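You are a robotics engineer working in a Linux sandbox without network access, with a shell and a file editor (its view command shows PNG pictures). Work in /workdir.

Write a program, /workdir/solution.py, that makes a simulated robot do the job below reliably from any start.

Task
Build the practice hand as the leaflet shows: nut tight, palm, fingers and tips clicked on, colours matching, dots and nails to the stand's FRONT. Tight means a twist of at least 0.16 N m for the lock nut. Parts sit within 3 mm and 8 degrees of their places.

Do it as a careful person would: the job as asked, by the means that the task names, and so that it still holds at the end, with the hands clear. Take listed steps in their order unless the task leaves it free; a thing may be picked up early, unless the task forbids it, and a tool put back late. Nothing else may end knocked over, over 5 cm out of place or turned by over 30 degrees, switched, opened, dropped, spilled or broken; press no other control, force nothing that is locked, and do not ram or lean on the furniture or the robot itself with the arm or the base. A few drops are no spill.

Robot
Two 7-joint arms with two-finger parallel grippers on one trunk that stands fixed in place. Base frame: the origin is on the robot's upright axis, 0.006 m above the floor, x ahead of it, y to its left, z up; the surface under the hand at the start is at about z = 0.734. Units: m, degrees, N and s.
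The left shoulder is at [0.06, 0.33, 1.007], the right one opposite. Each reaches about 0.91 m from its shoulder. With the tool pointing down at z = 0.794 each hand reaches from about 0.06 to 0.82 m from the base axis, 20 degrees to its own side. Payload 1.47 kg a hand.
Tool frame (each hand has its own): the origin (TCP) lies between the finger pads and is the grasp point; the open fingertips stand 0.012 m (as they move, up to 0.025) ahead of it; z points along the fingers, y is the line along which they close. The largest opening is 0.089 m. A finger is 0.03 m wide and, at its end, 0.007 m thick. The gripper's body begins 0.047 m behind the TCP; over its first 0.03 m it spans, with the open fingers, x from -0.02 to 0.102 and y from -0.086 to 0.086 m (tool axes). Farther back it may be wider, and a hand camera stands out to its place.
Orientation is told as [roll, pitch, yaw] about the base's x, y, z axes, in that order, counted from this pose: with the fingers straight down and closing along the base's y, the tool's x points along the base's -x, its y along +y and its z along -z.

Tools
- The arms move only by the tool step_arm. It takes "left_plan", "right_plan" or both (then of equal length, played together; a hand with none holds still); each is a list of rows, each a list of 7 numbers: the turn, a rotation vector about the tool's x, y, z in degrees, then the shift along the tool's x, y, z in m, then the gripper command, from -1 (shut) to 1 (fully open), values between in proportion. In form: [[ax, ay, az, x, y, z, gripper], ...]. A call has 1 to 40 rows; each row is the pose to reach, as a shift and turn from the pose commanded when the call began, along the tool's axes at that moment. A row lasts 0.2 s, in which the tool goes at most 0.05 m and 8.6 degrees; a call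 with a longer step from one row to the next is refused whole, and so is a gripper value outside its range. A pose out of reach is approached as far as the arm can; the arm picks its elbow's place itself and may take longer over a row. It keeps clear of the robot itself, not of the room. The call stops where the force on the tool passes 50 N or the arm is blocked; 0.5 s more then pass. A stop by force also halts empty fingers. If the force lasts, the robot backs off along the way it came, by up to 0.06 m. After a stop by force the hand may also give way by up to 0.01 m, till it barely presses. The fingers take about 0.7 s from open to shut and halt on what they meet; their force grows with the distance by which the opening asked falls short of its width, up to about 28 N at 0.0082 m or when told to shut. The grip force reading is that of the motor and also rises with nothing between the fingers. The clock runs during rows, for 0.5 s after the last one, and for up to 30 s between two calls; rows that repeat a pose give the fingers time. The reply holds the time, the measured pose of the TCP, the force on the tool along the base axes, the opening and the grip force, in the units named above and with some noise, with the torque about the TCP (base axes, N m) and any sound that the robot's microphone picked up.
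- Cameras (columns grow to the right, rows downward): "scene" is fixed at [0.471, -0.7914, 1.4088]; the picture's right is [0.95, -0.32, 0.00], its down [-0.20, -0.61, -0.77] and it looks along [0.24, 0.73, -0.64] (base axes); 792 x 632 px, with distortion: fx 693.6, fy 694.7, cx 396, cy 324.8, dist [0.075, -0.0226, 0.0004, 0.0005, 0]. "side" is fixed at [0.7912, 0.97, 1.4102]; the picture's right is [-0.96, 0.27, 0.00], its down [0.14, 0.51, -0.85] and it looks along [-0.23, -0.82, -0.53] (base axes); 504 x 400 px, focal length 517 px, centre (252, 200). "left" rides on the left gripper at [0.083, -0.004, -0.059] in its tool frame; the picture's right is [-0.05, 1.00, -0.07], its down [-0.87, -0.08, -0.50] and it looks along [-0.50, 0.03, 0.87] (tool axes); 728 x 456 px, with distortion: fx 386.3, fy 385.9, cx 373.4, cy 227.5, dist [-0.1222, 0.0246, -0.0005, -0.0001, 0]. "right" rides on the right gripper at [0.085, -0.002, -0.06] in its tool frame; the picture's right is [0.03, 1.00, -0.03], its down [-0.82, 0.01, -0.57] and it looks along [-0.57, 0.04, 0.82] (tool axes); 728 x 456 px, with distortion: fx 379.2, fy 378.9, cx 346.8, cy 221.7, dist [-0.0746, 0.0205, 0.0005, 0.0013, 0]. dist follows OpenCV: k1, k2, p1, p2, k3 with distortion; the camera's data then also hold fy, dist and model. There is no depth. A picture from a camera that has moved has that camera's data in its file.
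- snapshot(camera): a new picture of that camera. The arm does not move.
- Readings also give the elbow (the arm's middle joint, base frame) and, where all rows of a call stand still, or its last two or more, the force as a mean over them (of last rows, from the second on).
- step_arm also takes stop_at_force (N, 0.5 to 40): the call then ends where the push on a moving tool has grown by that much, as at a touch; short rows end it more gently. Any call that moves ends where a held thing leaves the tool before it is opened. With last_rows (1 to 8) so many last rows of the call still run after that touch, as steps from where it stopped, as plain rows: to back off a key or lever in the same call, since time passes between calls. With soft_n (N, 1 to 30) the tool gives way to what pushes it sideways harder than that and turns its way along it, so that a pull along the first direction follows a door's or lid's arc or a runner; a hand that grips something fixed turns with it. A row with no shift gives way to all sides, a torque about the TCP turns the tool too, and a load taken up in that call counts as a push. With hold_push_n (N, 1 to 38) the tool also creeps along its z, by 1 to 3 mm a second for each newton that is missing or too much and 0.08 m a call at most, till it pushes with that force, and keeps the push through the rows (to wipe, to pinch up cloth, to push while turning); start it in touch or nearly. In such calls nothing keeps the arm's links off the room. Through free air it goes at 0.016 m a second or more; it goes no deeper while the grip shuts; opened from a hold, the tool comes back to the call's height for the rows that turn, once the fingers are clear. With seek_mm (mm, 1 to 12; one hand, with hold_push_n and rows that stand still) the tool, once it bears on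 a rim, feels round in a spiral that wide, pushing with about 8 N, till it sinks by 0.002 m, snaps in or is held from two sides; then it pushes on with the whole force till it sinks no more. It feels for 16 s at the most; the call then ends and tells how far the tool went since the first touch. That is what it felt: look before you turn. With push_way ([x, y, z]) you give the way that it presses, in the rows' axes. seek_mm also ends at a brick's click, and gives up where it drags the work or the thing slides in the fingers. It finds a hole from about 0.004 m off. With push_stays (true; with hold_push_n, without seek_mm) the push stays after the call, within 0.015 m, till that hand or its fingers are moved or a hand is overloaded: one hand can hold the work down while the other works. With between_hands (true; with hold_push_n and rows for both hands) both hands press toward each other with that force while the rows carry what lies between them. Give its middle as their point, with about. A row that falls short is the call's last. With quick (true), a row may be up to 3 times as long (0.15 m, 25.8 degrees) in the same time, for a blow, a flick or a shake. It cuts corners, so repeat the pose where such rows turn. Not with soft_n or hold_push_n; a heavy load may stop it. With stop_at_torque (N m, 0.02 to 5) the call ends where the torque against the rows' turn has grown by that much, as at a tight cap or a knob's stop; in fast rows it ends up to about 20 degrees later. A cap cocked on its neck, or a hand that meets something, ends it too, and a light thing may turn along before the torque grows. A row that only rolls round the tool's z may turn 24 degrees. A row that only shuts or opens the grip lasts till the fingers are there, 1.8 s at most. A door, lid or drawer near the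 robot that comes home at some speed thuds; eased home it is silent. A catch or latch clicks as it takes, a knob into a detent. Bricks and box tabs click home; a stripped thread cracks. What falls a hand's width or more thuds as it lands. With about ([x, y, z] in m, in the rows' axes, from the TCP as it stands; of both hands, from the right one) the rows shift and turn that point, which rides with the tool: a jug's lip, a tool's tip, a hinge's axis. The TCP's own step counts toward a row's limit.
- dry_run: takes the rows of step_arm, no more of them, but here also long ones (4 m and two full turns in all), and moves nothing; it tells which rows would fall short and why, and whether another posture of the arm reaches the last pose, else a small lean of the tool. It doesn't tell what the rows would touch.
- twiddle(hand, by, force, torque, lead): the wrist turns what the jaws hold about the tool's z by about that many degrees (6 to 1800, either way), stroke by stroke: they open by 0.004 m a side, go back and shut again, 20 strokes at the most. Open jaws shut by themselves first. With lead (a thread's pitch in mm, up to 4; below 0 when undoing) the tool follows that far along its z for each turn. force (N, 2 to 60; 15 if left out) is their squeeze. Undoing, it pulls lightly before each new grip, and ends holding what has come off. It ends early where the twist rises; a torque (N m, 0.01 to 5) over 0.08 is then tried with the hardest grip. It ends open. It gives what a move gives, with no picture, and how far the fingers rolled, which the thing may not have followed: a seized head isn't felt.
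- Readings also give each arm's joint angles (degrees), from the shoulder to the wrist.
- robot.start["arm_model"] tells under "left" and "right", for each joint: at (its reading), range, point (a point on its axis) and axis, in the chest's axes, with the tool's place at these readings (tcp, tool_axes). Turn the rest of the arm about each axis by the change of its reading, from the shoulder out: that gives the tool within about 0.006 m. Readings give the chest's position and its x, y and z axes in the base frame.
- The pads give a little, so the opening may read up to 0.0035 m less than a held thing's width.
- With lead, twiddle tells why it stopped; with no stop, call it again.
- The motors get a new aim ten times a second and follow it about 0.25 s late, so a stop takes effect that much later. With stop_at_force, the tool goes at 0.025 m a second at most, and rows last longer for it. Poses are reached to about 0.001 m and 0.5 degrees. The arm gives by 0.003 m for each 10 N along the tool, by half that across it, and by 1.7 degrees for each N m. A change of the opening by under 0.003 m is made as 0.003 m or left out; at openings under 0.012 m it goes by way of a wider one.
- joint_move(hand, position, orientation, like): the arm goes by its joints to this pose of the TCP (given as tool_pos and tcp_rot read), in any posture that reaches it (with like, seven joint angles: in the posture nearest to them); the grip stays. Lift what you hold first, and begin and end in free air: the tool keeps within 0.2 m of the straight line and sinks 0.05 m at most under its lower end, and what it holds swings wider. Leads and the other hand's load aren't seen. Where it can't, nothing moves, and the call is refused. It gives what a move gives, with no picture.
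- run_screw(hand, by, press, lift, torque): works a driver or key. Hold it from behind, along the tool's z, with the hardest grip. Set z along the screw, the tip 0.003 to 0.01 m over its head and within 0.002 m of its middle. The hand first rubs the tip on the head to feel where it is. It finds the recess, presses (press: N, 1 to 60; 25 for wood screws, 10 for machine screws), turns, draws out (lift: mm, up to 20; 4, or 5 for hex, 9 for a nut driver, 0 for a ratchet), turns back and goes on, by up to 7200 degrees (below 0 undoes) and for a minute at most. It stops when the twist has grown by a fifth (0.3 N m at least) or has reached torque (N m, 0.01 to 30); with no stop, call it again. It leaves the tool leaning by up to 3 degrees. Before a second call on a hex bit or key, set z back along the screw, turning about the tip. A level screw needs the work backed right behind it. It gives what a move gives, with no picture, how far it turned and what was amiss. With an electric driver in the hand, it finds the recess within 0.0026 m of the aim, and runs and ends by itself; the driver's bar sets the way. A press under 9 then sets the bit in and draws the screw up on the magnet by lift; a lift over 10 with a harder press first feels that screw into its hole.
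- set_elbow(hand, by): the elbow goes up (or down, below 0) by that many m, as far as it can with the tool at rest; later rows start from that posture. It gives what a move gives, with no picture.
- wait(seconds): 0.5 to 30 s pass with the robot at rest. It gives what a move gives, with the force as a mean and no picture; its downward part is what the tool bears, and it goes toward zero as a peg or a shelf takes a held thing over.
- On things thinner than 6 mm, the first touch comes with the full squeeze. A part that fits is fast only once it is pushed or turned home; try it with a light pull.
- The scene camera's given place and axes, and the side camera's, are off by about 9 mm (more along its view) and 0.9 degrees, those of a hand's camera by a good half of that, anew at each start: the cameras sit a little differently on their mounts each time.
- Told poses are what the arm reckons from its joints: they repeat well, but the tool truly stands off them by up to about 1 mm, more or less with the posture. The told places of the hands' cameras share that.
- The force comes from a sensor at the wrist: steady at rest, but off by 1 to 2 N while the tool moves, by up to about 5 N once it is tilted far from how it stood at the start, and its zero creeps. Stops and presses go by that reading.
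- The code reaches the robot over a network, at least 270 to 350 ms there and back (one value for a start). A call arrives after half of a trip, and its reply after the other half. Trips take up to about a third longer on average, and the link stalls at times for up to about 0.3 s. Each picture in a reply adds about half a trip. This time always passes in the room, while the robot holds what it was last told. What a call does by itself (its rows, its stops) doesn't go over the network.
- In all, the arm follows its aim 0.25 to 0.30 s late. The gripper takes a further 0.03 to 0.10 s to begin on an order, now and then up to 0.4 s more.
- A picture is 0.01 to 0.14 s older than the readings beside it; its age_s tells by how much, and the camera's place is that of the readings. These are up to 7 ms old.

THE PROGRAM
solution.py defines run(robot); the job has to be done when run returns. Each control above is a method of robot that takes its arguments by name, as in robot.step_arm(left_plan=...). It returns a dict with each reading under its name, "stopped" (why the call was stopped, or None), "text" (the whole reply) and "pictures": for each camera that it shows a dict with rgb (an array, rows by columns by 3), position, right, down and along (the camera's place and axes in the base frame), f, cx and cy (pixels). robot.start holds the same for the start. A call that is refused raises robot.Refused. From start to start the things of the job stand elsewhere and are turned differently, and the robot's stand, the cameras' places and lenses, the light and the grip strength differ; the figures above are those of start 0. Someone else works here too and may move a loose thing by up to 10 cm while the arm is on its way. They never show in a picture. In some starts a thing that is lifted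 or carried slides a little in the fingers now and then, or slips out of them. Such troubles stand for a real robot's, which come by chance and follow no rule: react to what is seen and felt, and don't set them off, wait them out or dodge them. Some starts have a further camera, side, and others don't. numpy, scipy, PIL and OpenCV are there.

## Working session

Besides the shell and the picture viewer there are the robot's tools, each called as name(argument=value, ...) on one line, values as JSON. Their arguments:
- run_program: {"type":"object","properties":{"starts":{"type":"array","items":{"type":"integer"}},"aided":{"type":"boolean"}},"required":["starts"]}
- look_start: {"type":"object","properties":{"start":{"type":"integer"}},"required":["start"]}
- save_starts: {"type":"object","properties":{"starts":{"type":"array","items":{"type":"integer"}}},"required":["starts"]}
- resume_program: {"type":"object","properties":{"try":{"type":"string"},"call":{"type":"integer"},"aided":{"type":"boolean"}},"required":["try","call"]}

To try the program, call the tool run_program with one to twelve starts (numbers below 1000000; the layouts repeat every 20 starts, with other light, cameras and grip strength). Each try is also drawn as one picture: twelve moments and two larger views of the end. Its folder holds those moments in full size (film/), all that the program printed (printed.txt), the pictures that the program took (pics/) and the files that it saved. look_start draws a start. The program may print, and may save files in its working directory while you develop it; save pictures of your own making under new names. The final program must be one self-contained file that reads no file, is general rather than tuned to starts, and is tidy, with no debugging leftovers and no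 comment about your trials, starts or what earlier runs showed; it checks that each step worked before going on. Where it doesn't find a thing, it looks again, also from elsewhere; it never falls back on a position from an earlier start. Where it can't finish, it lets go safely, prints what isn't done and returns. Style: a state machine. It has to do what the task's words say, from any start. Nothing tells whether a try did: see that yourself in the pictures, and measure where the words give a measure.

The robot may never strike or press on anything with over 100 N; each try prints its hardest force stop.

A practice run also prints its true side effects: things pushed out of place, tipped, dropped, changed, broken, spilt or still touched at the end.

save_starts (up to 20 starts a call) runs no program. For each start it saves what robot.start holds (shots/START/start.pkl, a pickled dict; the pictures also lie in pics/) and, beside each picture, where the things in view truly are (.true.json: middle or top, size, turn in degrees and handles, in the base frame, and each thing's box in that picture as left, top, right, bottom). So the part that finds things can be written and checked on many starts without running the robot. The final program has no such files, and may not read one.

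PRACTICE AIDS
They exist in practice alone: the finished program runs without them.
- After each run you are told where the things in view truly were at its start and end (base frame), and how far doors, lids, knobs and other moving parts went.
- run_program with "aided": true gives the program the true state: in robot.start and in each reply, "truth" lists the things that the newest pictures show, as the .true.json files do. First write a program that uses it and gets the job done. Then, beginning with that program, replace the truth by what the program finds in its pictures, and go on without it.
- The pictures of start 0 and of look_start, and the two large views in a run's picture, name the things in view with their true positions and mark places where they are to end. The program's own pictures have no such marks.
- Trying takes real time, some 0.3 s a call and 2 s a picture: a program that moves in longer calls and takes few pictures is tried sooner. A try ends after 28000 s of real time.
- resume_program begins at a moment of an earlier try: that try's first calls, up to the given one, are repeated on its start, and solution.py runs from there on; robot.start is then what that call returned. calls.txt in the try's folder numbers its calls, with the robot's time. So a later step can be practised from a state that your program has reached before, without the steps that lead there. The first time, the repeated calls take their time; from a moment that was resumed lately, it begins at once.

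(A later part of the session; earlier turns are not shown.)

```bash
cd /workdir && wc -l src/*.py && cat dev/build.sh && cat src/n_eyes.py
```

```text
   127 src/a_geometry.py
   156 src/b_solids.py
   147 src/c_parts.py
   228 src/d_arm.py
   109 src/e_view.py
    94 src/f_fit.py
   109 src/g_calibrate.py
    63 src/h_bench.py
   212 src/i_mover.py
    95 src/j_find.py
   229 src/k_parts_find.py
   112 src/l_grasp.py
   202 src/m_planner.py
   243 src/n_eyes.py
   317 src/o_hands.py
   147 src/p_job.py
  2590 total
#!/bin/bash
# usage: build.sh [extra dev files appended after src]
cd /workdir; cat src/*.py "$@" > solution.py; python -m py_compile solution.py && wc -l solution.py
# ---------------------------------------------------------------- looking

# The views of one side of the table: how far out, the azimuth and slope of the sight line, and the camera's roll.
SURVEY = ((0.0, -15, 52, 0), (0.4, -70, 58, 0), (1.0, -10, 65, 0), (1.0, 0, 90, -70), (0.6, 75, 66, -100), (0.0, 0, 90, 40))
SIDE = {"left": 1, "right": -1}
GRIPPER_SHADE = 0.9  # how much darker things may look under a gripper, as a logarithm


def close_fit(part):
    """How well a part has to match from close by: a keyed one better, but less so after setbacks."""
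    return GOOD_FIT + part.shape.keyed * max(0.12 - 0.02 * part.setbacks, 0)


class Eyes:
    """Takes the hand cameras to where they can see, and keeps what is known of the parts up to date."""

    def __init__(self, mover):
        self.mover, self.rig, self.bench = mover, mover.rig, mover.bench
        self.cameras = Cameras(mover.rig)

    def visit(self, hand, options):
        """Goes to the first of some postures that can be reached. Tells whether there was one."""
        for posture, _ in options:
            if posture is not None and (route := self.mover.route(hand, posture)):
                with suppress(Refusal):
                    self.mover.travel(hand, posture, route)
                    return True
        return False

    def snap(self, hand, shade=GRIPPER_SHADE):
        self.rig.settle()
        view = self.cameras.snap(hand)
        view.shade = shade
        return view

    def sweep(self, offset):
        """Views of the whole table from both hands."""
        views = []
        for hand, side in SIDE.items():
            self.mover.park(OTHER[hand])
            for out, azimuth, slope, roll in SURVEY:
                target = np.array([690, 90 + side * (60 + 270 * out), 750]) + offset
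                outward = unit((target - self.rig.arms[hand].shoulder) * [1, 1, 0])
                ways = [unit(downward(side * azimuth, slope) + lean * outward) for lean in (0, 0.2, 0.5, 1)]
                rolls = side * roll + np.array([-15, 0, 15])
                if self.visit(hand, (self.mover.viewpoint(hand, target, way, 325 / -way[2], rolls) for way in ways)):
                    views.append(self.snap(hand, shade=0))
        return views

    def first_survey(self, views):
        """Finds the board, the stand and the parts, and by them where the cameras truly sit."""
        calibration, board = Calibration(self.cameras, views), find_board(views)
        if board is None:
            raise Trouble("the board is not to be seen")
        board, = calibration.adjust([(BOARD, board)], (6, 4, 3, 2))
        self.bench.board = self.bench.stand = board
        for hand in HANDS:
            self.cameras.greys[hand][:] = balance([view for view in views if view.hand == hand], board)
        Finder(self.bench, views).find(self.bench.parts)
        sure = [part for part in self.bench.parts if part.pose is not None and self.match(part, views_of(views, part.centre)) > 0.5]
        board, *poses = calibration.adjust([(BOARD, board)] + [(part.shape, part.pose) for part in sure], (3, 2))
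        self.bench.board = self.bench.stand = board
        for part, T in zip(sure, poses):
            part.pose = T

    def later_survey(self, views):
        """Finds the board and all loose parts anew, and the stand if that was lost."""
        self.bench.board = follow(joined([(PINS, WORLD)], BOARD.marks), self.bench.board, views, (0, 0, 2, 5, 5, 0))[1]
        if not self.bench.surveyed:
            stand = find_stand(views, self.bench.built(), self.bench.stand)
            if stand is None:
                raise Trouble("the stand is not to be seen")
            self.bench.move_stand(stand)
        loose = [part for part in self.bench.parts if part.stage is Stage.LOOSE]
        for part in loose:
            part.pose = None
        Finder(self.bench, views).find(loose)

    def survey(self, offset):
        """Looks the whole table over, and notes where to look closer for what is still missing."""
        views = self.sweep(offset)
        (self.first_survey if self.bench.board is None else self.later_survey)(views)
        for part in self.bench.parts:
            part.leads = Finder(self.bench, views).leads(part) if part.pose is None else ()

    def match(self, part, views):
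        return quality(part.shape, part.pose, views, self.bench.things([part]))

    def close_views(self, target, distance):
        """Views of a place from two sides."""
        hand = min(HANDS, key=lambda h: norm(target - self.rig.arms[h].shoulder))
        self.mover.park(OTHER[hand])
        azimuth, views = heading(target - self.rig.arms[hand].shoulder), []
        for side in (1, -1):
            options = (self.mover.viewpoint(hand, target, downward(azimuth + side * turned, slope), distance * scale)
                       for scale in (1, 1.3) for turned, slope in ((50, 48), (30, 48), (60, 65), (20, 65), (15, 35)))
            if self.visit(hand, (option for option in options if option[0] is not None and self.sees(hand, option[0], target))):
                views.append(self.snap(hand, shade=0))
        return views

    def sees(self, hand, posture, target):
        """Whether no other thing hides a place from a hand's camera in a posture."""
        eye = (self.rig.arms[hand].forward(posture)[0] @ self.cameras.mounts[hand])[:3, 3]
        return not any(solid.crossed(apply(inv(T), [target]), apply(inv(T), eye), 6)[0]
                       for shape, T in self.bench.things() if shape.distance(apply(inv(T), [target])) > 7
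                       for solid in shape.solids)

    def search(self, part):
        """Looks for a lost part at the first of its leads: on its seat, if that is near, and all around."""
        (place, *part.leads), seat = part.leads, self.bench.seat(part)
        if norm(place[:2] - seat[:2, 3]) < 60:
            fit, T = self.on_seat(part, self.close_views(apply(seat, part.shape.middle), 220))
            if fit > GOOD_FIT:
                part.pose, part.stage = T, Stage.MOUNTED
                return
        Finder(self.bench, self.close_views(np.r_[place[:2], self.bench.ground(place)], 320), close_fit(part)).find([part])

    def inspect(self, part):
        """Looks closely where a part is thought to be. If another lies there, the two were mixed up."""
        place, hint = part.centre, part.pose
        views = self.close_views(place, 160 + part.shape.radius)
        before = {p: p.pose for p in self.bench.parts if p is not part and part.parent and p.parent and p.stage is Stage.LOOSE}
        place[2] = self.bench.ground(place)
        part.lose()
        Finder(self.bench, views, close_fit(part)).assign([part, *before], [place], hint)
        if part.pose is None:
            part.pose = next((T for p, T in before.items() if p.pose is not T), None)
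            raise Trouble(f"the {part.name} is not where it seemed to be")

    def confirm(self, part, hand):
        """Makes sure that a part still lies before a hand, and corrects its pose."""
        views, others = [self.snap(hand)], self.bench.things([part])
        upright = is_upright(part.pose)
        part.pose = refine(part.shape, part.pose, views, (0.5, 0.5, 4, 1, 1, 0.4) if upright else (4, 0.7, 3, 1, 1, 0.4), others,
                           (8, 5, 3, 2), pose(frame(Z, X if upright else part.pose[:3, 2])))
        if self.match(part, views) < 0.2:
            part.lose()
            raise Trouble(f"the {part.name} is no longer where it was")

    def held(self):
        """The shapes and poses of what the hands hold."""
        return [(hold.part.shape, self.mover.held_pose(hand)) for hand, hold in self.mover.holds.items() if hold]

    def sight_held(self, hand, views=None, tool=None):
        """Measures how a part sits in the jaws."""
        hold, views = self.mover.holds[hand], views or [self.snap(hand)]
        tool, shape, others = self.rig.tool(hand) if tool is None else tool, hold.part.shape, self.bench.things()
        T = tool @ hold.gripped
        axes = pose(frame(T[:3, 2], tool[:3, 1]))
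        loose = np.array((2, 1, 6 * shape.keyed, 0.3, 1.2, 1.2) if len(views) == 1 else (3, 2, 6 * shape.keyed, 1, 2, 2))
        firm = loose * (0.4, 0.25, 0.15, 0.5, 1, 1) if hold.part.is_tip else loose
        fits = [refine(shape, T, views, firm, others, (7, 5, 3, 2), axes),
                refine(shape, tool @ hold.pose, views, loose, others, (20, 14, 9, 5, 3, 2), axes)]
        if len(views) > 1:
            fits.append(refine(shape, shift(-7 * Z) @ T, views, 1.5 * loose, others, (10, 7, 5, 3, 2), axes))
        if shape is PALM:
            fits += [refine(shape, T @ pose(rot(2, roll)), views, loose, others, (7, 5, 3, 2), axes) for roll in (-20, 20)]
        elif hold.part.is_finger and len(views) > 1:
            fits.append(set_roll(shape, fits[0], views, others))
        merits = np.array([quality(shape, fit, views, others) for fit in fits])
        merits[0] = max(merits[0] / (0.75 if hold.part.is_tip else 0.9), 0.25)
        hold.pose = inv(tool) @ fits[merits.argmax()]
        if merits.argmax():
            hold.gripped = hold.pose
        return merits.max()

    def watch(self, hand, part):
        """Brings a hand's camera before the stand, out of the other's way, to see a part's seat and, if it can, its dot."""
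        target = apply(self.bench.seat(part), part.travel * Z)
        front = heading(self.bench.stand[:3, 1])
        busy, hold = self.rig.tool(OTHER[hand]), self.mover.holds[OTHER[hand]]
        own = unit(target - apply(busy, self.cameras.mounts[OTHER[hand]][:3, 3]))
        dot = apply(hold.pose, part.shape.marks[0].corners)
        seated = shift(-(part.travel + 7) * Z) @ busy
        course = [self.mover.posture(OTHER[hand], T)[0] for T in (blend(busy, seated, 0.5), seated, seated @ shift(-55 * Z))]

        def cost(way):
            eye = apply(inv(busy), target - 215 * way)
            hidden = np.any([solid.crossed(dot, eye, 1.5) for solid in gripper_shape(round(hold.width)).solids], 0).mean()
            return abs(way @ own) + 0.3 * SIDE[hand] * way[1] + 0.01 * abs(heading(way) - front) + 0.6 * hidden * part.is_finger

        ways = sorted((downward(front + azimuth, slope) for azimuth in range(-60, 61, 20) for slope in (12, 25)), key=cost)
        return self.visit(hand, (self.mover.viewpoint(hand, target, way, distance, (-30, 0, 30, 180), [None, *course])
                                 for distance in (215, 260) for way in ways))

    def track(self, views, part):
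        """Corrects the stand's pose, which may shift as a part is put on."""
        built, others = self.bench.built(), self.bench.loose() + (self.held() or [(part.shape, self.bench.seat(part))])
        spread = (0, 0, 3 if built.marks else 0.3, 2, 2, 0)
        fits = [refine(built, self.bench.stand, views, spread, others, reaches[first:])
                for reaches in [(28, 20, 13, 9, 6, 4, 2)] for first in (4, 2, 0)]
        merit, T = max(((support(built, T, views, others), T) for T in fits), key=itemgetter(0))
        if merit < 0.3:
            self.bench.surveyed = False
            raise Trouble("the stand is not where it was")
        self.bench.move_stand(T if built.marks else facing(views, built, T, others))

    def anchor(self, view, part):
        """Shifts a view's camera so that it shows the peg for a part just where that is thought to be."""
        shape, T = (part.parent.shape, part.parent.pose) if part.parent else (STAND, self.bench.stand)
        others = [thing for thing in self.bench.things() if thing[0] is not shape] + self.held()
        top = apply(part.seat, part.travel * Z)
        seen = refine(shape, T, [view], (0.7, 0.7, 0, 0.7, 0.7, 0.5), others, (6, 4, 3, 2), pivot=top)
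        view.pose = shift(apply(T, top) - apply(seen, top)) @ view.pose

    def aim(self, hands):
        """The tool's pose that puts the part in the first hand on its seat, as the hands' cameras see the two."""
        hand, part = hands[0], self.mover.holds[hands[0]].part
        views = [self.snap(h) for h in hands]
        if len(views) > 1:
            self.track(views, part)
        for view in views:
            self.anchor(view, part)
        tool = views[0].pose @ inv(self.cameras.mounts[hand])
        self.sight_held(hand, views, tool)
        tally = agreement(part.shape, tool @ self.mover.holds[hand].pose, views, self.bench.things())
        seen, due = sum((tally[mark.colour] for mark in part.shape.marks if mark.colour not in STRESS), np.zeros(2))
        if seen < 0.3 * (due - 20):
            raise Trouble(f"the {part.name} doesn't show its colour to the front")
        return self.rig.tool(hand) @ inv(tool) @ self.mover.tool_for(hand, self.bench.seat(part), not part.shape.keyed)

    def on_seat(self, part, views):
        """How well some views show a part on or just over its seat, and in which pose."""
        self.track(views, part)
        for view in views:
            self.anchor(view, part)
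        seat, others = self.bench.seat(part), self.bench.things([part])
        fits = [refine(part.shape, seat @ shift(height * Z), views, (2, 2, 4 * part.shape.keyed, 1, 1, 2), others, (7, 5, 3, 2))
                for height in (0, 0.7 * part.proud)]
        return max(((quality(part.shape, T, views, others), T) for T in fits), key=itemgetter(0))

    def review(self, part, hands=()):
        """How far a part stands off its seat, seen from where some hands are or else from close by."""
        fit, T = self.on_seat(part, [self.snap(hand) for hand in hands]) if len(hands) > 1 else (0, None)
        if fit < GOOD_FIT:
            fit, T = self.on_seat(part, self.close_views(part.centre, 220))
        if fit < 0.6 * GOOD_FIT:
            part.lose()
            raise Trouble(f"the {part.name} is not on its seat")
        part.pose = T
        return apart(self.bench.seat(part), T)
```

```bash
cd /workdir && cat src/f_fit.py && diff -r /tmp/src_028 src
```

```text
# ---------------------------------------------------------------- fitting shapes to pictures

CONTRAST = np.array([[0.33, 0.33, 0.33], [1, -1, 0], [0.5, 0.5, -1]], np.float32).T


def outline(shape, T, view, others=()):
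    """The visible points of a shape's outlines, in its own axes, and their normals in the picture."""
    eye, found = apply(inv(T), view.pose[:3, 3]), [np.zeros((0, 5))]
    for piece in shape.solids + shape.marks:
        flat = isinstance(piece, Mark)
        if piece.colour is None or flat and unit(eye - piece.middle) @ piece.normal < piece.steep:
            continue
        pixels = view.project(piece.corners, T)
        first = cv2.convexHull(pixels.astype(np.float32), returnPoints=False)[:, 0]
        second = np.roll(first, -1)
        sides = pixels[second] - pixels[first]
        run = np.r_[0, np.cumsum(norm(sides) + 1e-6)]
        count = int(min(run[-1] / 2.5, 150)) + 1
        at = (np.arange(count) + 0.5) / count * run[-1]
        k = np.searchsorted(run, at) - 1
        t = ((at - run[k]) / (run[k + 1] - run[k]))[:, None]
        points = piece.corners[first[k]] * (1 - t) + piece.corners[second[k]] * t
        hidden = np.zeros(count, bool)
        for solid in shape.solids:
            if solid is not piece and not (flat and solid.distance(piece.middle) < 0.6):
                hidden |= solid.crossed(points, eye, -0.3 if flat else 0.3, behind=solid.colour == piece.colour)
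        found.append(np.c_[points, unit(sides[k][:, ::-1] * [1, -1])][~hidden])
    found = np.vstack(found)
    if len(found):
        found = found[view.shows(apply(T, found[:, :3]), others)]
    return found[:, :3], found[:, 3:]


def edges(view, pixels, normals, reach):
    """How far along each normal the nearest strong edge lies, and how clear it is (0 to 1)."""
    steps = np.arange(-reach - 1.5, reach + 1.6, 0.5)
    line = pixels[:, None] + normals[:, None] * steps[:, None]
    along = (normals[:, ::-1] * [1, -1])[:, None]
    profile = (view.sample(line - along) + view.sample(line) + view.sample(line + along)) @ CONTRAST / 3
    slope, steps = norm(profile[:, 4:] - profile[:, :-4]), steps[3:-3]
    before, here, after = slope[:, :-2], slope[:, 1:-1], slope[:, 2:]
    merit = (here >= before) * (here > after) * here * np.exp(-0.85 * (steps / reach) ** 2)
    best = np.arange(len(merit)), merit.argmax(1)
    a, b, c = before[best], here[best], after[best]
    offset = steps[best[1]] + 0.25 * np.clip((a - c) / np.minimum(a - 2 * b + c, -1e-9), -1, 1)
    return offset, np.clip((b - 0.04) / 0.15, 0, 1) * (merit[best] > 0)


def robust_step(slopes, offsets, trust, reach, spread, moved):
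    """The least-squares step that explains the offsets, heeding no outliers and straying little from the start."""
    prior, step = 1 / np.maximum(spread, 1e-3) ** 2, np.zeros(len(moved))
    for scale in np.array([0.6, 0.4, 0.25, 0.25]) * reach:
        weighted = slopes.T * (trust / (1 + ((offsets - slopes @ step) / scale) ** 2))
        step = np.linalg.solve(weighted @ slopes + np.diag(prior), weighted @ offsets - prior * moved)
    return step


def refine(shape, T, views, spread, others=(), reaches=(6, 4, 3, 2, 2), axes=WORLD, pivot=None):
    """The pose near T that lays a shape's outlines on the pictures' edges.

    spread tells how far T may be off: three angles about the pivot and three lengths, along the given axes.
    """
    moved = np.zeros(6)
    centre = pose(axes[:3, :3], apply(T, shape.middle if pivot is None else pivot))

    def placed(x):
        return centre @ pose(turn(x[:3]), x[3:]) @ inv(centre) @ T

    for reach in reaches:
        now, nearby = placed(moved), [placed(moved + d) for d in 0.01 * np.eye(6)]
        rows = [np.zeros((0, 8))]
        for view in views:
            points, normals = outline(shape, now, view, others)
            if len(points) > 3:
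                pixels = view.project(points, now)
                slopes = [((view.project(points, P) - pixels) * normals).sum(1) * 100 for P in nearby]
                rows.append(np.column_stack([*slopes, *edges(view, pixels, normals, reach)]))
        rows = np.vstack(rows)
        moved += robust_step(rows[:, :6], rows[:, 6], 0.5 * rows[:, 7], reach, spread, moved)
    return placed(moved)


def support(shape, T, views, others=()):
    """The share of a shape's visible outlines that lies on edges of the pictures."""
    hits = [np.zeros(6)]
    for view in views:
        points, normals = outline(shape, T, view, others)
        if len(points):
            offset, clear = edges(view, view.project(points, T), normals, 4)
            slack = 0.7 + 0.4 * view.focal[0] / norm(T[:3, 3] - view.pose[:3, 3])
            hits.append(clear * np.exp(-0.5 * (offset / slack) ** 2))
    return np.concatenate(hits).mean()


diff -r /tmp/src_028/e_view.py src/e_view.py
9a10
> BURNT_OUT = 249
92a94,97
> 
>     def legible(self, colour):
>         """Which pixels can tell a colour: where the red is burnt out, skin looks like wood."""
>         return (self.smooth[..., 0] < BURNT_OUT) | (colour != "skin")
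diff -r /tmp/src_028/k_parts_find.py src/k_parts_find.py
49c49,50
<         tally[colour] += areas @ likeness(colour, view.tones[v, u], view.shade), areas.sum()
---
>         like = likeness(colour, view.tones[v, u], view.shade)
>         tally[colour] += areas @ like, areas @ np.maximum(like, view.legible(colour)[v, u])
90c91
<             evidence = like * (1 - 0.95 * plain) - (1 - like) * (0.4 + 0.4 * plain)
---
>             evidence = like * (1 - 0.95 * plain) - (1 - like) * (0.4 + 0.4 * plain) * view.legible(colour)
diff -r /tmp/src_028/n_eyes.py src/n_eyes.py
67c67,68
<         """Finds all loose parts anew, and the stand if that was lost."""
---
>         """Finds the board and all loose parts anew, and the stand if that was lost."""
>         self.bench.board = follow(joined([(PINS, WORLD)], BOARD.marks), self.bench.board, views, (0, 0, 2, 5, 5, 0))[1]
diff -r /tmp/src_028/o_hands.py src/o_hands.py
79a80
>         """Takes a part and lifts it. One that binds on a pin of the board is rocked free, or else left there."""
81,82c82,89
<         self.to_height(move.hand, self.rig.tool(move.hand)[2, 3] + LIFT, force=20)
<         self.eyes.sight_held(move.hand)
---
>         height = self.rig.tool(move.hand)[2, 3] + LIFT
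>         for pace in (4, 1, 1):
>             if self.to_height(move.hand, height, pace=pace, force=12) < 5:
>                 self.eyes.sight_held(move.hand)
>                 return
>             self.rock(move.hand)
>         part.pose = self.release(move.hand)
>         raise Trouble(f"the {part.name} doesn't come up")
94c101
<         """Brings a part above a site."""
---
>         """Brings a part above a site, or a little short of it at the end of the arm's reach."""
96c103,105
<         posture = self.mover.posture(hand, shift(site.rise * Z) @ goal, goal)[0]
---
>         inward = unit((self.rig.arms[hand].shoulder - goal[:3, 3]) * [1, 1, 0])
>         options = (self.mover.posture(hand, shift(site.rise * Z + short * inward) @ goal, goal) for short in (0, 4, 8))
>         posture = next((posture for posture, _ in options if posture is not None), None)
302c311
<             nut.fast = self.stroke(hand, arc, seat[:3, 3]) and self.snug(hand, seat[:3, 3]) >= TIGHT
---
>             nut.fast = self.stroke(hand, arc, seat[:3, 3]) and any(self.snug(hand, seat[:3, 3]) >= TIGHT for _ in range(2))
```

```bash
cd /workdir && cat src/b_solids.py src/c_parts.py src/h_bench.py src/j_find.py
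```

```text
# ---------------------------------------------------------------- shapes

BEARINGS = rot(2, np.arange(120) * 137.508) @ rot(1, np.degrees(np.arccos(np.linspace(-0.992, 0.992, 120)))) @ Z


def ring(a, b, z, n=24, power=2.0, x=0.0):
    """A level superellipse with half axes a and b."""
    t = np.arange(n) * 2 * np.pi / n
    c, s = np.cos(t), np.sin(t)
    return np.c_[x + a * np.sign(c) * abs(c) ** (2 / power),
                 b * np.sign(s) * abs(s) ** (2 / power), np.full(n, z)]


def box(xs, ys, zs):
    return np.array(list(itertools.product(xs, ys, zs)), float)


class Solid:
    """A convex body of one colour."""

    def __init__(self, colour, *corners):
        self.colour = colour
        self.corners = np.vstack(corners)
        self.middle = midway(self.corners)
        self.radius = norm(self.corners - self.middle).max()

    @cached_property
    def hull(self):
        return ConvexHull(self.corners)

    @cached_property
    def planes(self):
        return np.unique(self.hull.equations.round(5), axis=0)

    def distance(self, points):
        """A lower bound of the points' distance; negative inside."""
        return (points @ self.planes[:, :3].T + self.planes[:, 3]).max(-1)

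    def crossed(self, points, eye, margin, behind=False):
        """Whether the sight lines to the points (with behind: also past them) meet the body."""
        way = unit(eye - points)
        hit = norm(np.cross(self.middle - points, way)) < self.radius + margin
        if hit.any():
            height = points[hit] @ self.planes[:, :3].T + self.planes[:, 3] - margin
            slope = way[hit] @ self.planes[:, :3].T + 1e-9
            t = -height / slope
            enter = np.where(slope < 0, t, -np.inf).max(1)
            leave = np.minimum(np.where(slope > 0, t, np.inf).min(1), norm(eye - points[hit]))
            hit[hit] = leave > (enter if behind else np.maximum(enter, 0))
        return hit

    def surface(self, spacing):
        """Points spread over the surface, and their normals."""
        a, b, c = self.corners[self.hull.simplices].transpose(1, 0, 2)
        area = np.cumsum(norm(np.cross(b - a, c - a)) / 2)
        k = np.arange(int(area[-1] / spacing ** 2) + 12) + 0.5
        face = np.searchsorted(area, k / len(k) * area[-1])
        u, v = np.sqrt(k * 0.7548777 % 1)[:, None], (k * 0.5698403 % 1)[:, None]
        points = (1 - u) * a[face] + u * (1 - v) * b[face] + u * v * c[face]
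        return points, self.hull.equations[face, :3]


class Mark:
    """A flat patch on a body (dot, hole, face), seen where the view is steep enough."""

    def __init__(self, colour, corners, normal, steep=0.35):
        self.colour, self.corners, self.normal, self.steep = colour, corners, normal, steep
        self.middle = corners.mean(0)


@dataclass
class Handle:
    """Where a thing may be gripped: points that the pads should cover, how many will do, and the tool's angles.

    The fingertips pass the points by bite. Only what lies from bottom to top comes between the jaws, and they keep
    off the fence. By a weak handle the thing can only hang upright.
    """
    points: np.ndarray
    enough: int
    rolls: np.ndarray
    tilts: np.ndarray
    bite: float = 3
    bottom: float = -np.inf
    top: float = np.inf
    fence: tuple = ()
    weak: bool = False


class Shape:
    """A thing made of solids and marks. Its z runs up from its foot and its front is -y.

    rests lists how it can lie, each as a tilt onto its front after a roll about its own z.
    """

    def __init__(self, solids, marks=(), rests=((0, 0),), handles=(), keyed=True):
        self.solids, self.marks = list(solids), list(marks)
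        self.rests, self.handles, self.keyed = rests, handles, keyed
        self.corners = np.vstack([s.corners for s in self.solids])
        self.middle = midway(self.corners)
        self.radius = norm(self.corners - self.middle).max()
        self.height = self.corners[:, 2].max()

    @cached_property
    def cloud(self):
        return np.vstack([self.corners] + [s.surface(3.5)[0] for s in self.solids])

    @cached_property
    def sketch(self):
        return self.cloud[np.unique((self.cloud / 8).round(), axis=0, return_index=True)[1]]

    @cached_property
    def spots(self):
        """Surface samples by colour: points, normals scaled by area, and from which BEARINGS each is seen."""
        samples = {}
        for solid in self.solids:
            spacing = np.sqrt(solid.hull.area / 90) + 0.6
            points, normals = solid.surface(spacing)
            bare = np.ones(len(points), bool)
            for mark in self.marks:
                if mark.colour != solid.colour:
                    bare &= norm(points - mark.middle) > norm(mark.corners - mark.middle).mean() + 0.8
            samples.setdefault(solid.colour, []).append(np.c_[points, normals * spacing ** 2][bare])
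        for mark in self.marks:
            if all(mark.colour != solid.colour for solid in self.solids):
                points = np.r_[[mark.middle], mark.middle + 0.55 * (mark.corners - mark.middle)]
                area = 2.8 * norm(mark.corners - mark.middle).mean() ** 2 / len(points)
                samples.setdefault(mark.colour, []).append(np.c_[points, np.tile(mark.normal * area, (len(points), 1))])
        spots = {}
        for colour, rows in samples.items():
            points, normals = np.hsplit(np.vstack(rows), 2)
            raised = points + unit(normals) * (1.0 if colour != "hole" else 9.0)
            hidden = [np.any([s.crossed(raised, 1e3 * way, 0) for s in self.solids], 0) for way in BEARINGS]
            spots[colour] = points, normals, ~np.array(hidden)
        return spots

    @lru_cache(maxsize=None)
    def layer(self, bottom, top):
        return self.cloud[(self.cloud[:, 2] >= bottom) & (self.cloud[:, 2] <= top)]

    def distance(self, points, within=30.0):
        """The least distance of the points from the shape, if it is under within."""
        least = within
        for solid in self.solids:
            near = points[norm(points - solid.middle) < solid.radius + least]
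            if len(near):
                least = min(least, solid.distance(near).min())
        return least


def joined(things):
    """One shape made of several, each given with its pose."""
    return Shape([Solid(s.colour, apply(T, s.corners)) for shape, T in things for s in shape.solids],
                 [Mark(m.colour, apply(T, m.corners), T[:3, :3] @ m.normal, m.steep)
                  for shape, T in things for m in shape.marks if shape.keyed and m.colour != "hole"])


# ---------------------------------------------------------------- the kit

BOARD_X, BOARD_Y, BOARD_THICK = (-390, 390), (-130, 150), 8
ROD_TOP, THREAD_TOP, FOOT_TOP, FOOT_RADIUS = 108, 88, 18.5, 61.5
NUT_WIDTH, PITCH = 41.6, 2.0
TIP_LENGTH = 26.9  # without the nail's free end, which gives way


def peg(x, z, height, a, b, colour="white"):
    return Solid(colour, box((x - a, x + a), (-b, b), (z, z + height - 2)),
                 box((x - a + 0.8, x + a - 0.8), (0.8 - b, b - 0.8), (z + height,)))


def dot(colour, x, y, z, radius):
    return Mark(colour, ring(radius, radius, 0, 12)[:, [0, 2, 1]] + [x, y, z], -Y, 0.3)


def socket(a, b):
    return Mark("hole", box((-a, a), (-b, b), (0,)), -Z, 0.45)


def drum(colour, radius, height):
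    return Solid(colour, ring(radius, radius, 0, 32), ring(radius, radius, height, 32))


def bore(top):
    return [Mark("hole", ring(6.2, 6.2, top, 16), Z, 0.55), Mark("hole", ring(6.2, 6.2, 0, 16), -Z, 0.55)]


def shaft(low, high, enough, step=10):
    return Handle(box((0,), (0,), np.arange(low, high + 1)), enough, np.r_[0:360:step], np.r_[-130:131:step // 2])


def finger_shape(colour, a, length):
    b = 0.93 * a
    body = Solid("skin", ring(a, b, 0), ring(a, b, 0.55 * length), ring(0.92 * a, 0.92 * b, length))
    return Shape([body, peg(0, length, 9, 3.5, 2.25)], [dot(colour, 0, -b - 0.4, 8.2, 3.7), socket(4.35, 2.9)],
                 rests=[(0, 0)] + [(90, roll) for roll in range(0, 360, 90)], handles=[shaft(11, length - 1, 19)])


def tip_shape(colour, a):
    b = 0.92 * a
    body = [ring(s * a, s * b, z) for s, z in ((1, 0), (1, 12), (0.89, 20.2), (0.61, 25), (0.24, TIP_LENGTH))]
    nail = [ring(0.75 * a * np.sin(t), 1.6 * np.sin(t), 13.5 * np.cos(t), 10) + [0, -0.92 * b, 20]
            for t in np.radians([8, 35, 62, 90, 118, 145, 172])]
    return Shape([Solid("skin", *body), Solid(colour, *nail)], [socket(3.85, 2.6)],
                 rests=[(0, 0), (87, 0)] + [(94, roll) for roll in (70, 135, 180, 225, 290)], handles=[shaft(2, 22, 19)])


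@dataclass(frozen=True)
class Digit:
    name: str
    colour: str
    x: float
    z: float
    half_width: float
    length: float


DIGITS = (Digit("thumb", "red", 61, 44, 10.5, 30), Digit("index", "pink", 34.5, 90, 9.0, 46),
          Digit("middle", "purple", 11.5, 90, 9.25, 55), Digit("ring", "teal", -11.5, 90, 8.85, 49),
          Digit("little", "yellow", -34.5, 90, 8.0, 34))


def palm_shape():
    wrist, *hand = [ring(a, b, z, 28, 3) for a, b, z in (
        (23.9, 17.8, 0), (28.4, 17.5, 19), (41, 16.6, 45), (46.8, 13.8, 77), (45.8, 10.9, 90))]
    ball = [ring(a, b, z, 20, 2, x) for a, b, z, x in (
        (11.9, 14.6, 18.1, 33.3), (21.8, 13.4, 35.4, 49.7), (23.2, 12.2, 44, 50.9))]
    faces = Handle(box((-8, 0, 8), (0,), range(34, 71, 4)), 18, np.r_[0, 180], np.r_[-90:91:10])
    sides = Handle(box((0,), (0,), range(2, 13)), 9, np.r_[70:111:5, 250:291:5], np.r_[-140:141:5],
                   bite=7.5, top=14.5, fence=tuple(box(range(27, 50, 3), range(-9, 10, 3), (14,))))
    pegs = Handle(box((0,), (0,), range(92, 101)), 18, np.r_[90, 270], np.r_[-80:81:5], bottom=91, weak=True)
    return Shape([Solid("skin", *hand), Solid("skin", wrist, hand[0]), Solid("skin", *ball)]
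                 + [peg(d.x, d.z, 12, 4.05, 2.55) for d in DIGITS],
                 [dot(d.colour, min(d.x, 57), -14.3, d.z - 8, 4.3) for d in DIGITS] + [socket(5.3, 3.2)],
                 rests=[(0, 0), (93, 0), (93, 180)], handles=[faces, sides, pegs])


PALM = palm_shape()
COLLAR = Shape([drum("brass", 28.1, 14)], bore(6) + [Mark("brass", ring(r, r, 14, 32), Z, 0.3) for r in (24.2, 28)],
               rests=[(0, 0), (180, 0)], handles=[shaft(1, 13, 10, 20)], keyed=False)
SLEEVE = Shape([drum("skin", 23.5, 52)], bore(52) + [Mark("skin", ring(23.5, 23.5, 52, 32), Z, 0.3)],
               rests=[(0, 0), (90, 0)], handles=[shaft(10, 51, 22, 20)], keyed=False)
NUT = Shape([drum("black", NUT_WIDTH / 2, 12)], bore(12), handles=[shaft(1, 11, 8, 20)], keyed=False)
STAND = Shape([Solid("black", *[ring(r, r, z, 48) for r, z in ((FOOT_RADIUS, 0), (FOOT_RADIUS, 15), (58, FOOT_TOP))]),
               Solid("steel", ring(5.8, 5.8, 18, 16), ring(5.8, 5.8, THREAD_TOP, 16)),
               peg(0, THREAD_TOP, ROD_TOP - THREAD_TOP, 4.75, 2.65, "steel")])
PINS = Shape([Solid("steel", box((-2.5, 2.5), (-2.5, 2.5), (0, 7)) + [side * x, y, 0])
              for side, y in ((1, -60), (-1, 40)) for x in range(110, 331, 55)])
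BOARD = Shape(STAND.solids, [Mark("grey", box(BOARD_X, BOARD_Y, (0,)), Z)])


class Stage(IntEnum):
    LOOSE = auto()
    MOUNTED = auto()
    CHECKED = auto()


@dataclass(eq=False)
class Part:
    """A part of the kit: where it is, and its seat on its parent (on the stand, if it has none).

    It meets its peg or rod at travel above the seat, and is surely on it at less than proud above it.
    Its leads are the places where it may be while its pose is not known.
    """
    name: str
    shape: Shape
    seat: np.ndarray
    travel: float
    proud: float
    parent: "Part" = None
    pose: np.ndarray = None
    leads: tuple = ()
    stage: Stage = Stage.LOOSE
    fast: bool = False
    moves: int = 0
    fastenings: int = 0
    setbacks: int = 0

    @property
    def centre(self):
        return apply(self.pose, self.shape.middle)

    @property
    def is_finger(self):
        return self.parent is not None and self.parent.shape is PALM

    @property
    def is_tip(self):
        return self.parent is not None and self.parent.is_finger

    def lose(self):
        self.leads, self.pose, self.stage = (self.centre,), None, Stage.LOOSE


def make_kit():
    """The parts in the leaflet's order."""
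    on_rod = [Part(name, shape, shift(z * Z), ROD_TOP - z, proud) for name, shape, z, proud in (
        ("collar", COLLAR, 20, 5), ("sleeve", SLEEVE, 26, 4), ("nut", NUT, 78, 16), ("palm", PALM, 92.2, 9))]
    fingers = [Part(f"{d.name} finger", finger_shape(d.colour, d.half_width, d.length), shift([d.x, 0, d.z]), 12, 7.5, on_rod[-1])
               for d in DIGITS]
    tips = [Part(f"{d.name} tip", tip_shape(d.colour, 0.92 * d.half_width), shift(d.length * Z), 9, 5, finger)
            for d, finger in zip(DIGITS, fingers)]
    return on_rod + fingers + tips


# ---------------------------------------------------------------- the work place

def zone(*corners):
    return Solid(None, *corners)


TABLE_EDGE = BOARD_Y[0] - 61
UNSEEN = Shape([zone(box((250, 1500), (-1500, 1500), (0, 895))), zone(box((885, 1500), (-1500, 1500), (0, 1100)))])
OFF_LIMITS = Shape(dict(
    board=zone(box(BOARD_X, BOARD_Y, (-50, 0))),
    table=zone(box((-1000, 1000), (TABLE_EDGE, 900), (-700, -BOARD_THICK))),
    tub=zone(box((-900, -428), (-190, 260), (-50, 78)), box((-900, -470), (-150, 200), (145,))),
    towel=zone(box((490, 900), (-190, 200), (-50, 0)), box((540, 900), (-190, 200), (65,))),
    leaflet=zone(box((-480, 300), (177, 600), (-50, -8)), box((-480, 300), (290, 600), (320,)))).values())
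TRUNK = Shape([zone(box((-200, 110), (-240, 240), (0, 1030))), zone(box((-200, 205), (-490, 490), (0, 750)))])


class Bench:
    """What is known of the work place: the board, the stand, the parts and the room that the arms keep out of."""

    def __init__(self, parts):
        self.parts, self.board, self.stand, self.surveyed = parts, None, None, False

    def loose(self):
        """The shapes and poses of the parts that lie about."""
        return [(p.shape, p.pose) for p in self.parts if p.pose is not None and p.stage is Stage.LOOSE]

    def things(self, but=()):
        """The shapes and poses of all that stands on the table."""
        fixed = [] if self.board is None else [(STAND, self.stand), (PINS, self.board)]
        return fixed + [(p.shape, p.pose) for p in self.parts if p.pose is not None and p not in but]

    def built(self):
        """The stand with the parts that are known to sit on it, as one shape."""
        return joined([(STAND, WORLD)] + [(p.shape, inv(self.stand) @ p.pose) for p in self.parts if p.stage is Stage.CHECKED])

    def move_stand(self, T):
        for part in self.parts:
            if part.stage >= Stage.MOUNTED:
                part.pose = T @ inv(self.stand) @ part.pose
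        self.stand = T

    def seat(self, part):
        return (part.parent.pose if part.parent else self.stand) @ part.seat

    def summit(self):
        """The height of the highest point of what is built so far."""
        return max([self.stand[2, 3] + ROD_TOP] + [p.pose[2, 3] + p.shape.height for p in self.parts if p.stage >= Stage.MOUNTED])

    def ground(self, points):
        """The height of the stand's foot, the board or the table under points."""
        x, y, _ = np.moveaxis(apply(inv(self.board), points), -1, 0)
        outside = np.max([BOARD_X[0] - x, x - BOARD_X[1], BOARD_Y[0] - y, y - BOARD_Y[1]], 0)
        on_foot = norm(points[..., :2] - self.stand[:2, 3]) < FOOT_RADIUS - 2
        return self.board[2, 3] - BOARD_THICK * (outside > 0) + FOOT_TOP * on_foot

    def room(self, points):
        """The least distance of points from each of the zones that are off limits."""
        zones = [(TRUNK, WORLD), (UNSEEN, WORLD) if self.board is None else (OFF_LIMITS, self.board)]
        return np.array([solid.distance(local).min() for shape, T in zones
                         for local in [apply(inv(T), points)] for solid in shape.solids])


# ---------------------------------------------------------------- finding the stand

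YAWS = np.arange(-180, 180, 0.5)


def grid(xs, ys, z=0.0):
    return np.stack(np.meshgrid(xs, ys, [z]), -1)[:, :, 0].astype(float)


def colours_at(view, points):
    """The colours that a view has at points, and which of them it really shows."""
    pixels = view.project(points)
    at = np.clip(pixels, 0, view.size - 1).astype(int)
    return view.sample(pixels), view.inside(pixels) & view.free[at[..., 1], at[..., 0]]


def dark_discs(views):
    """Likely places of the stand's foot: a dull dark disc within a duller, brighter ring."""
    radius = norm(grid(*[np.arange(-100, 101, 5)] * 2))
    masks = [m.astype(np.float32) / m.sum() for m in ((radius > 30) & (radius < 57), (radius > 68) & (radius < 95))]
    places = np.array([grid(np.arange(350, 1050, 5), np.arange(-600, 700, 5), z) for z in range(730, 795, 8)])
    total, count = np.zeros(places.shape[:3]), np.full(places.shape[:3], 2.0)
    for view, (k, level) in itertools.product(views, enumerate(places)):
        colours, shown = colours_at(view, level)
        light = np.log(colours + 0.05)
        disc, around = (cv2.filter2D(np.dstack([value * shown, shown]), -1, mask)
                        for value, mask in zip((light.max(-1), np.minimum(light.min(-1), 0.2)), masks))
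        weight = np.minimum(disc[..., 1], around[..., 1]) > 0.7
        total[k] += weight * (around[..., 0] / (around[..., 1] + 1e-3) - disc[..., 0] / (disc[..., 1] + 1e-3))
        count[k] += weight
    merit = total / count
    peaks = merit == ndimage.maximum_filter(merit, (19, 21, 21))
    peaks[:, [0, -1]] = peaks[:, :, [0, -1]] = False
    return places[peaks][np.argsort(-merit[peaks])[:8]] - 9 * Z


def lettering(views, foot):
    """For each of the YAWS of the stand, how much the views show of the word FRONT where it would then be."""
    word = np.zeros(len(YAWS))
    for view in views:
        colours, shown = colours_at(view, foot + box(range(-18, 19), (-48, -45, -42), (FOOT_TOP,)) @ rot(2, -YAWS))
        word += abs(np.diff(colours[..., 1].reshape(len(YAWS), -1, 3), axis=1)).mean((1, 2)) * shown.all(1)
    return word


def facing(views, built, stand, others=()):
    """The stand's pose, turned to where the views show the word FRONT, if it can be read in them."""
    ink = cv2.putText(np.zeros((80, 220), np.uint8), "FRONT", (10, 60), cv2.FONT_HERSHEY_SIMPLEX, 2, 255, 7)
    x, y, width, height = cv2.boundingRect(ink)
    ink = np.pad(cv2.resize(ink[y:y + height, x:x + width], (40, 9), interpolation=cv2.INTER_AREA), 2).ravel()
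    word = grid(np.arange(-21.5, 22), np.arange(-37, -50, -1), FOOT_TOP).reshape(-1, 3)
    merit = np.zeros(len(YAWS))
    for view in views:
        foot = refine(built, stand, [view], (0, 0, 0, 3, 3, 0), others, (8, 5, 3, 2))[:3, 3]
        colours, shown = colours_at(view, foot + word @ rot(2, -YAWS))
        light = colours[..., 1] - colours[..., 1].mean(1, keepdims=True)
        merit += np.maximum(unit(light) @ unit(ink - ink.mean()) - 0.55, 0) * shown.all(1)
    return pose(rot(2, YAWS[merit.argmax()]), stand[:3, 3]) if merit.any() else stand


def board_yaw(views, foot):
    """The turn at which the board's rim best follows the pictures, with the word FRONT ahead of the rod."""
    xs, ys = np.arange(-360, 361, 30), np.arange(-110, 131, 30)
    rim = np.array([np.r_[box(xs, np.add(BOARD_Y, (-d, d)), (0,)), box(np.add(BOARD_X, (-d, d)), ys, (0,))] for d in (-9, 9)])
    merit, word = np.zeros(len(YAWS)), lettering(views, foot)
    for view in views:
        colours, shown = colours_at(view, foot + np.einsum("aij,bkj->abki", rot(2, YAWS), rim))
        merit += (np.minimum(norm((colours[:, 0] - colours[:, 1]) @ CONTRAST), 0.3) * shown.all(1)).sum(1)
    return YAWS[np.argmax(merit * (word >= np.roll(word, len(YAWS) // 2)))]


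def find_board(views):
    """The pose of the board, with its origin under the stand's rod, or None."""
    for foot in dark_discs(views):
        T = refine(STAND, shift(foot), views, (0, 0, 0, 9, 9, 9), reaches=(12, 8, 5))
        T = pose(rot(2, board_yaw(views, T[:3, 3])), T[:3, 3])
        T = refine(BOARD, T, views, (0, 0, 2, 5, 5, 5), reaches=(8, 5, 3, 2, 2))
        if min(support(BOARD, T, views), support(STAND, T, views)) > 0.35:
            return T
    return None


def find_stand(views, built, last):
    """The pose of the stand, with what is built on it, after it has left its last pose; or None."""
    for foot in dark_discs(views):
        T = refine(STAND, pose(last[:3, :3], [*foot[:2], last[2, 3]]), views, (0, 0, 0, 9, 9, 0), reaches=(12, 8, 5, 3))
        T = facing(views, STAND, T)
        fits = [refine(built, T @ pose(rot(2, turned)), views, (0, 0, 3, 2, 2, 0), reaches=(6, 3, 2))
                for turned in ((0, -12, 12, -24, 24) if built.marks else (0,))]
        merit, T = max(((support(built, T, views), T) for T in fits), key=itemgetter(0))
        if merit > 0.3:
            return T
    return None
```

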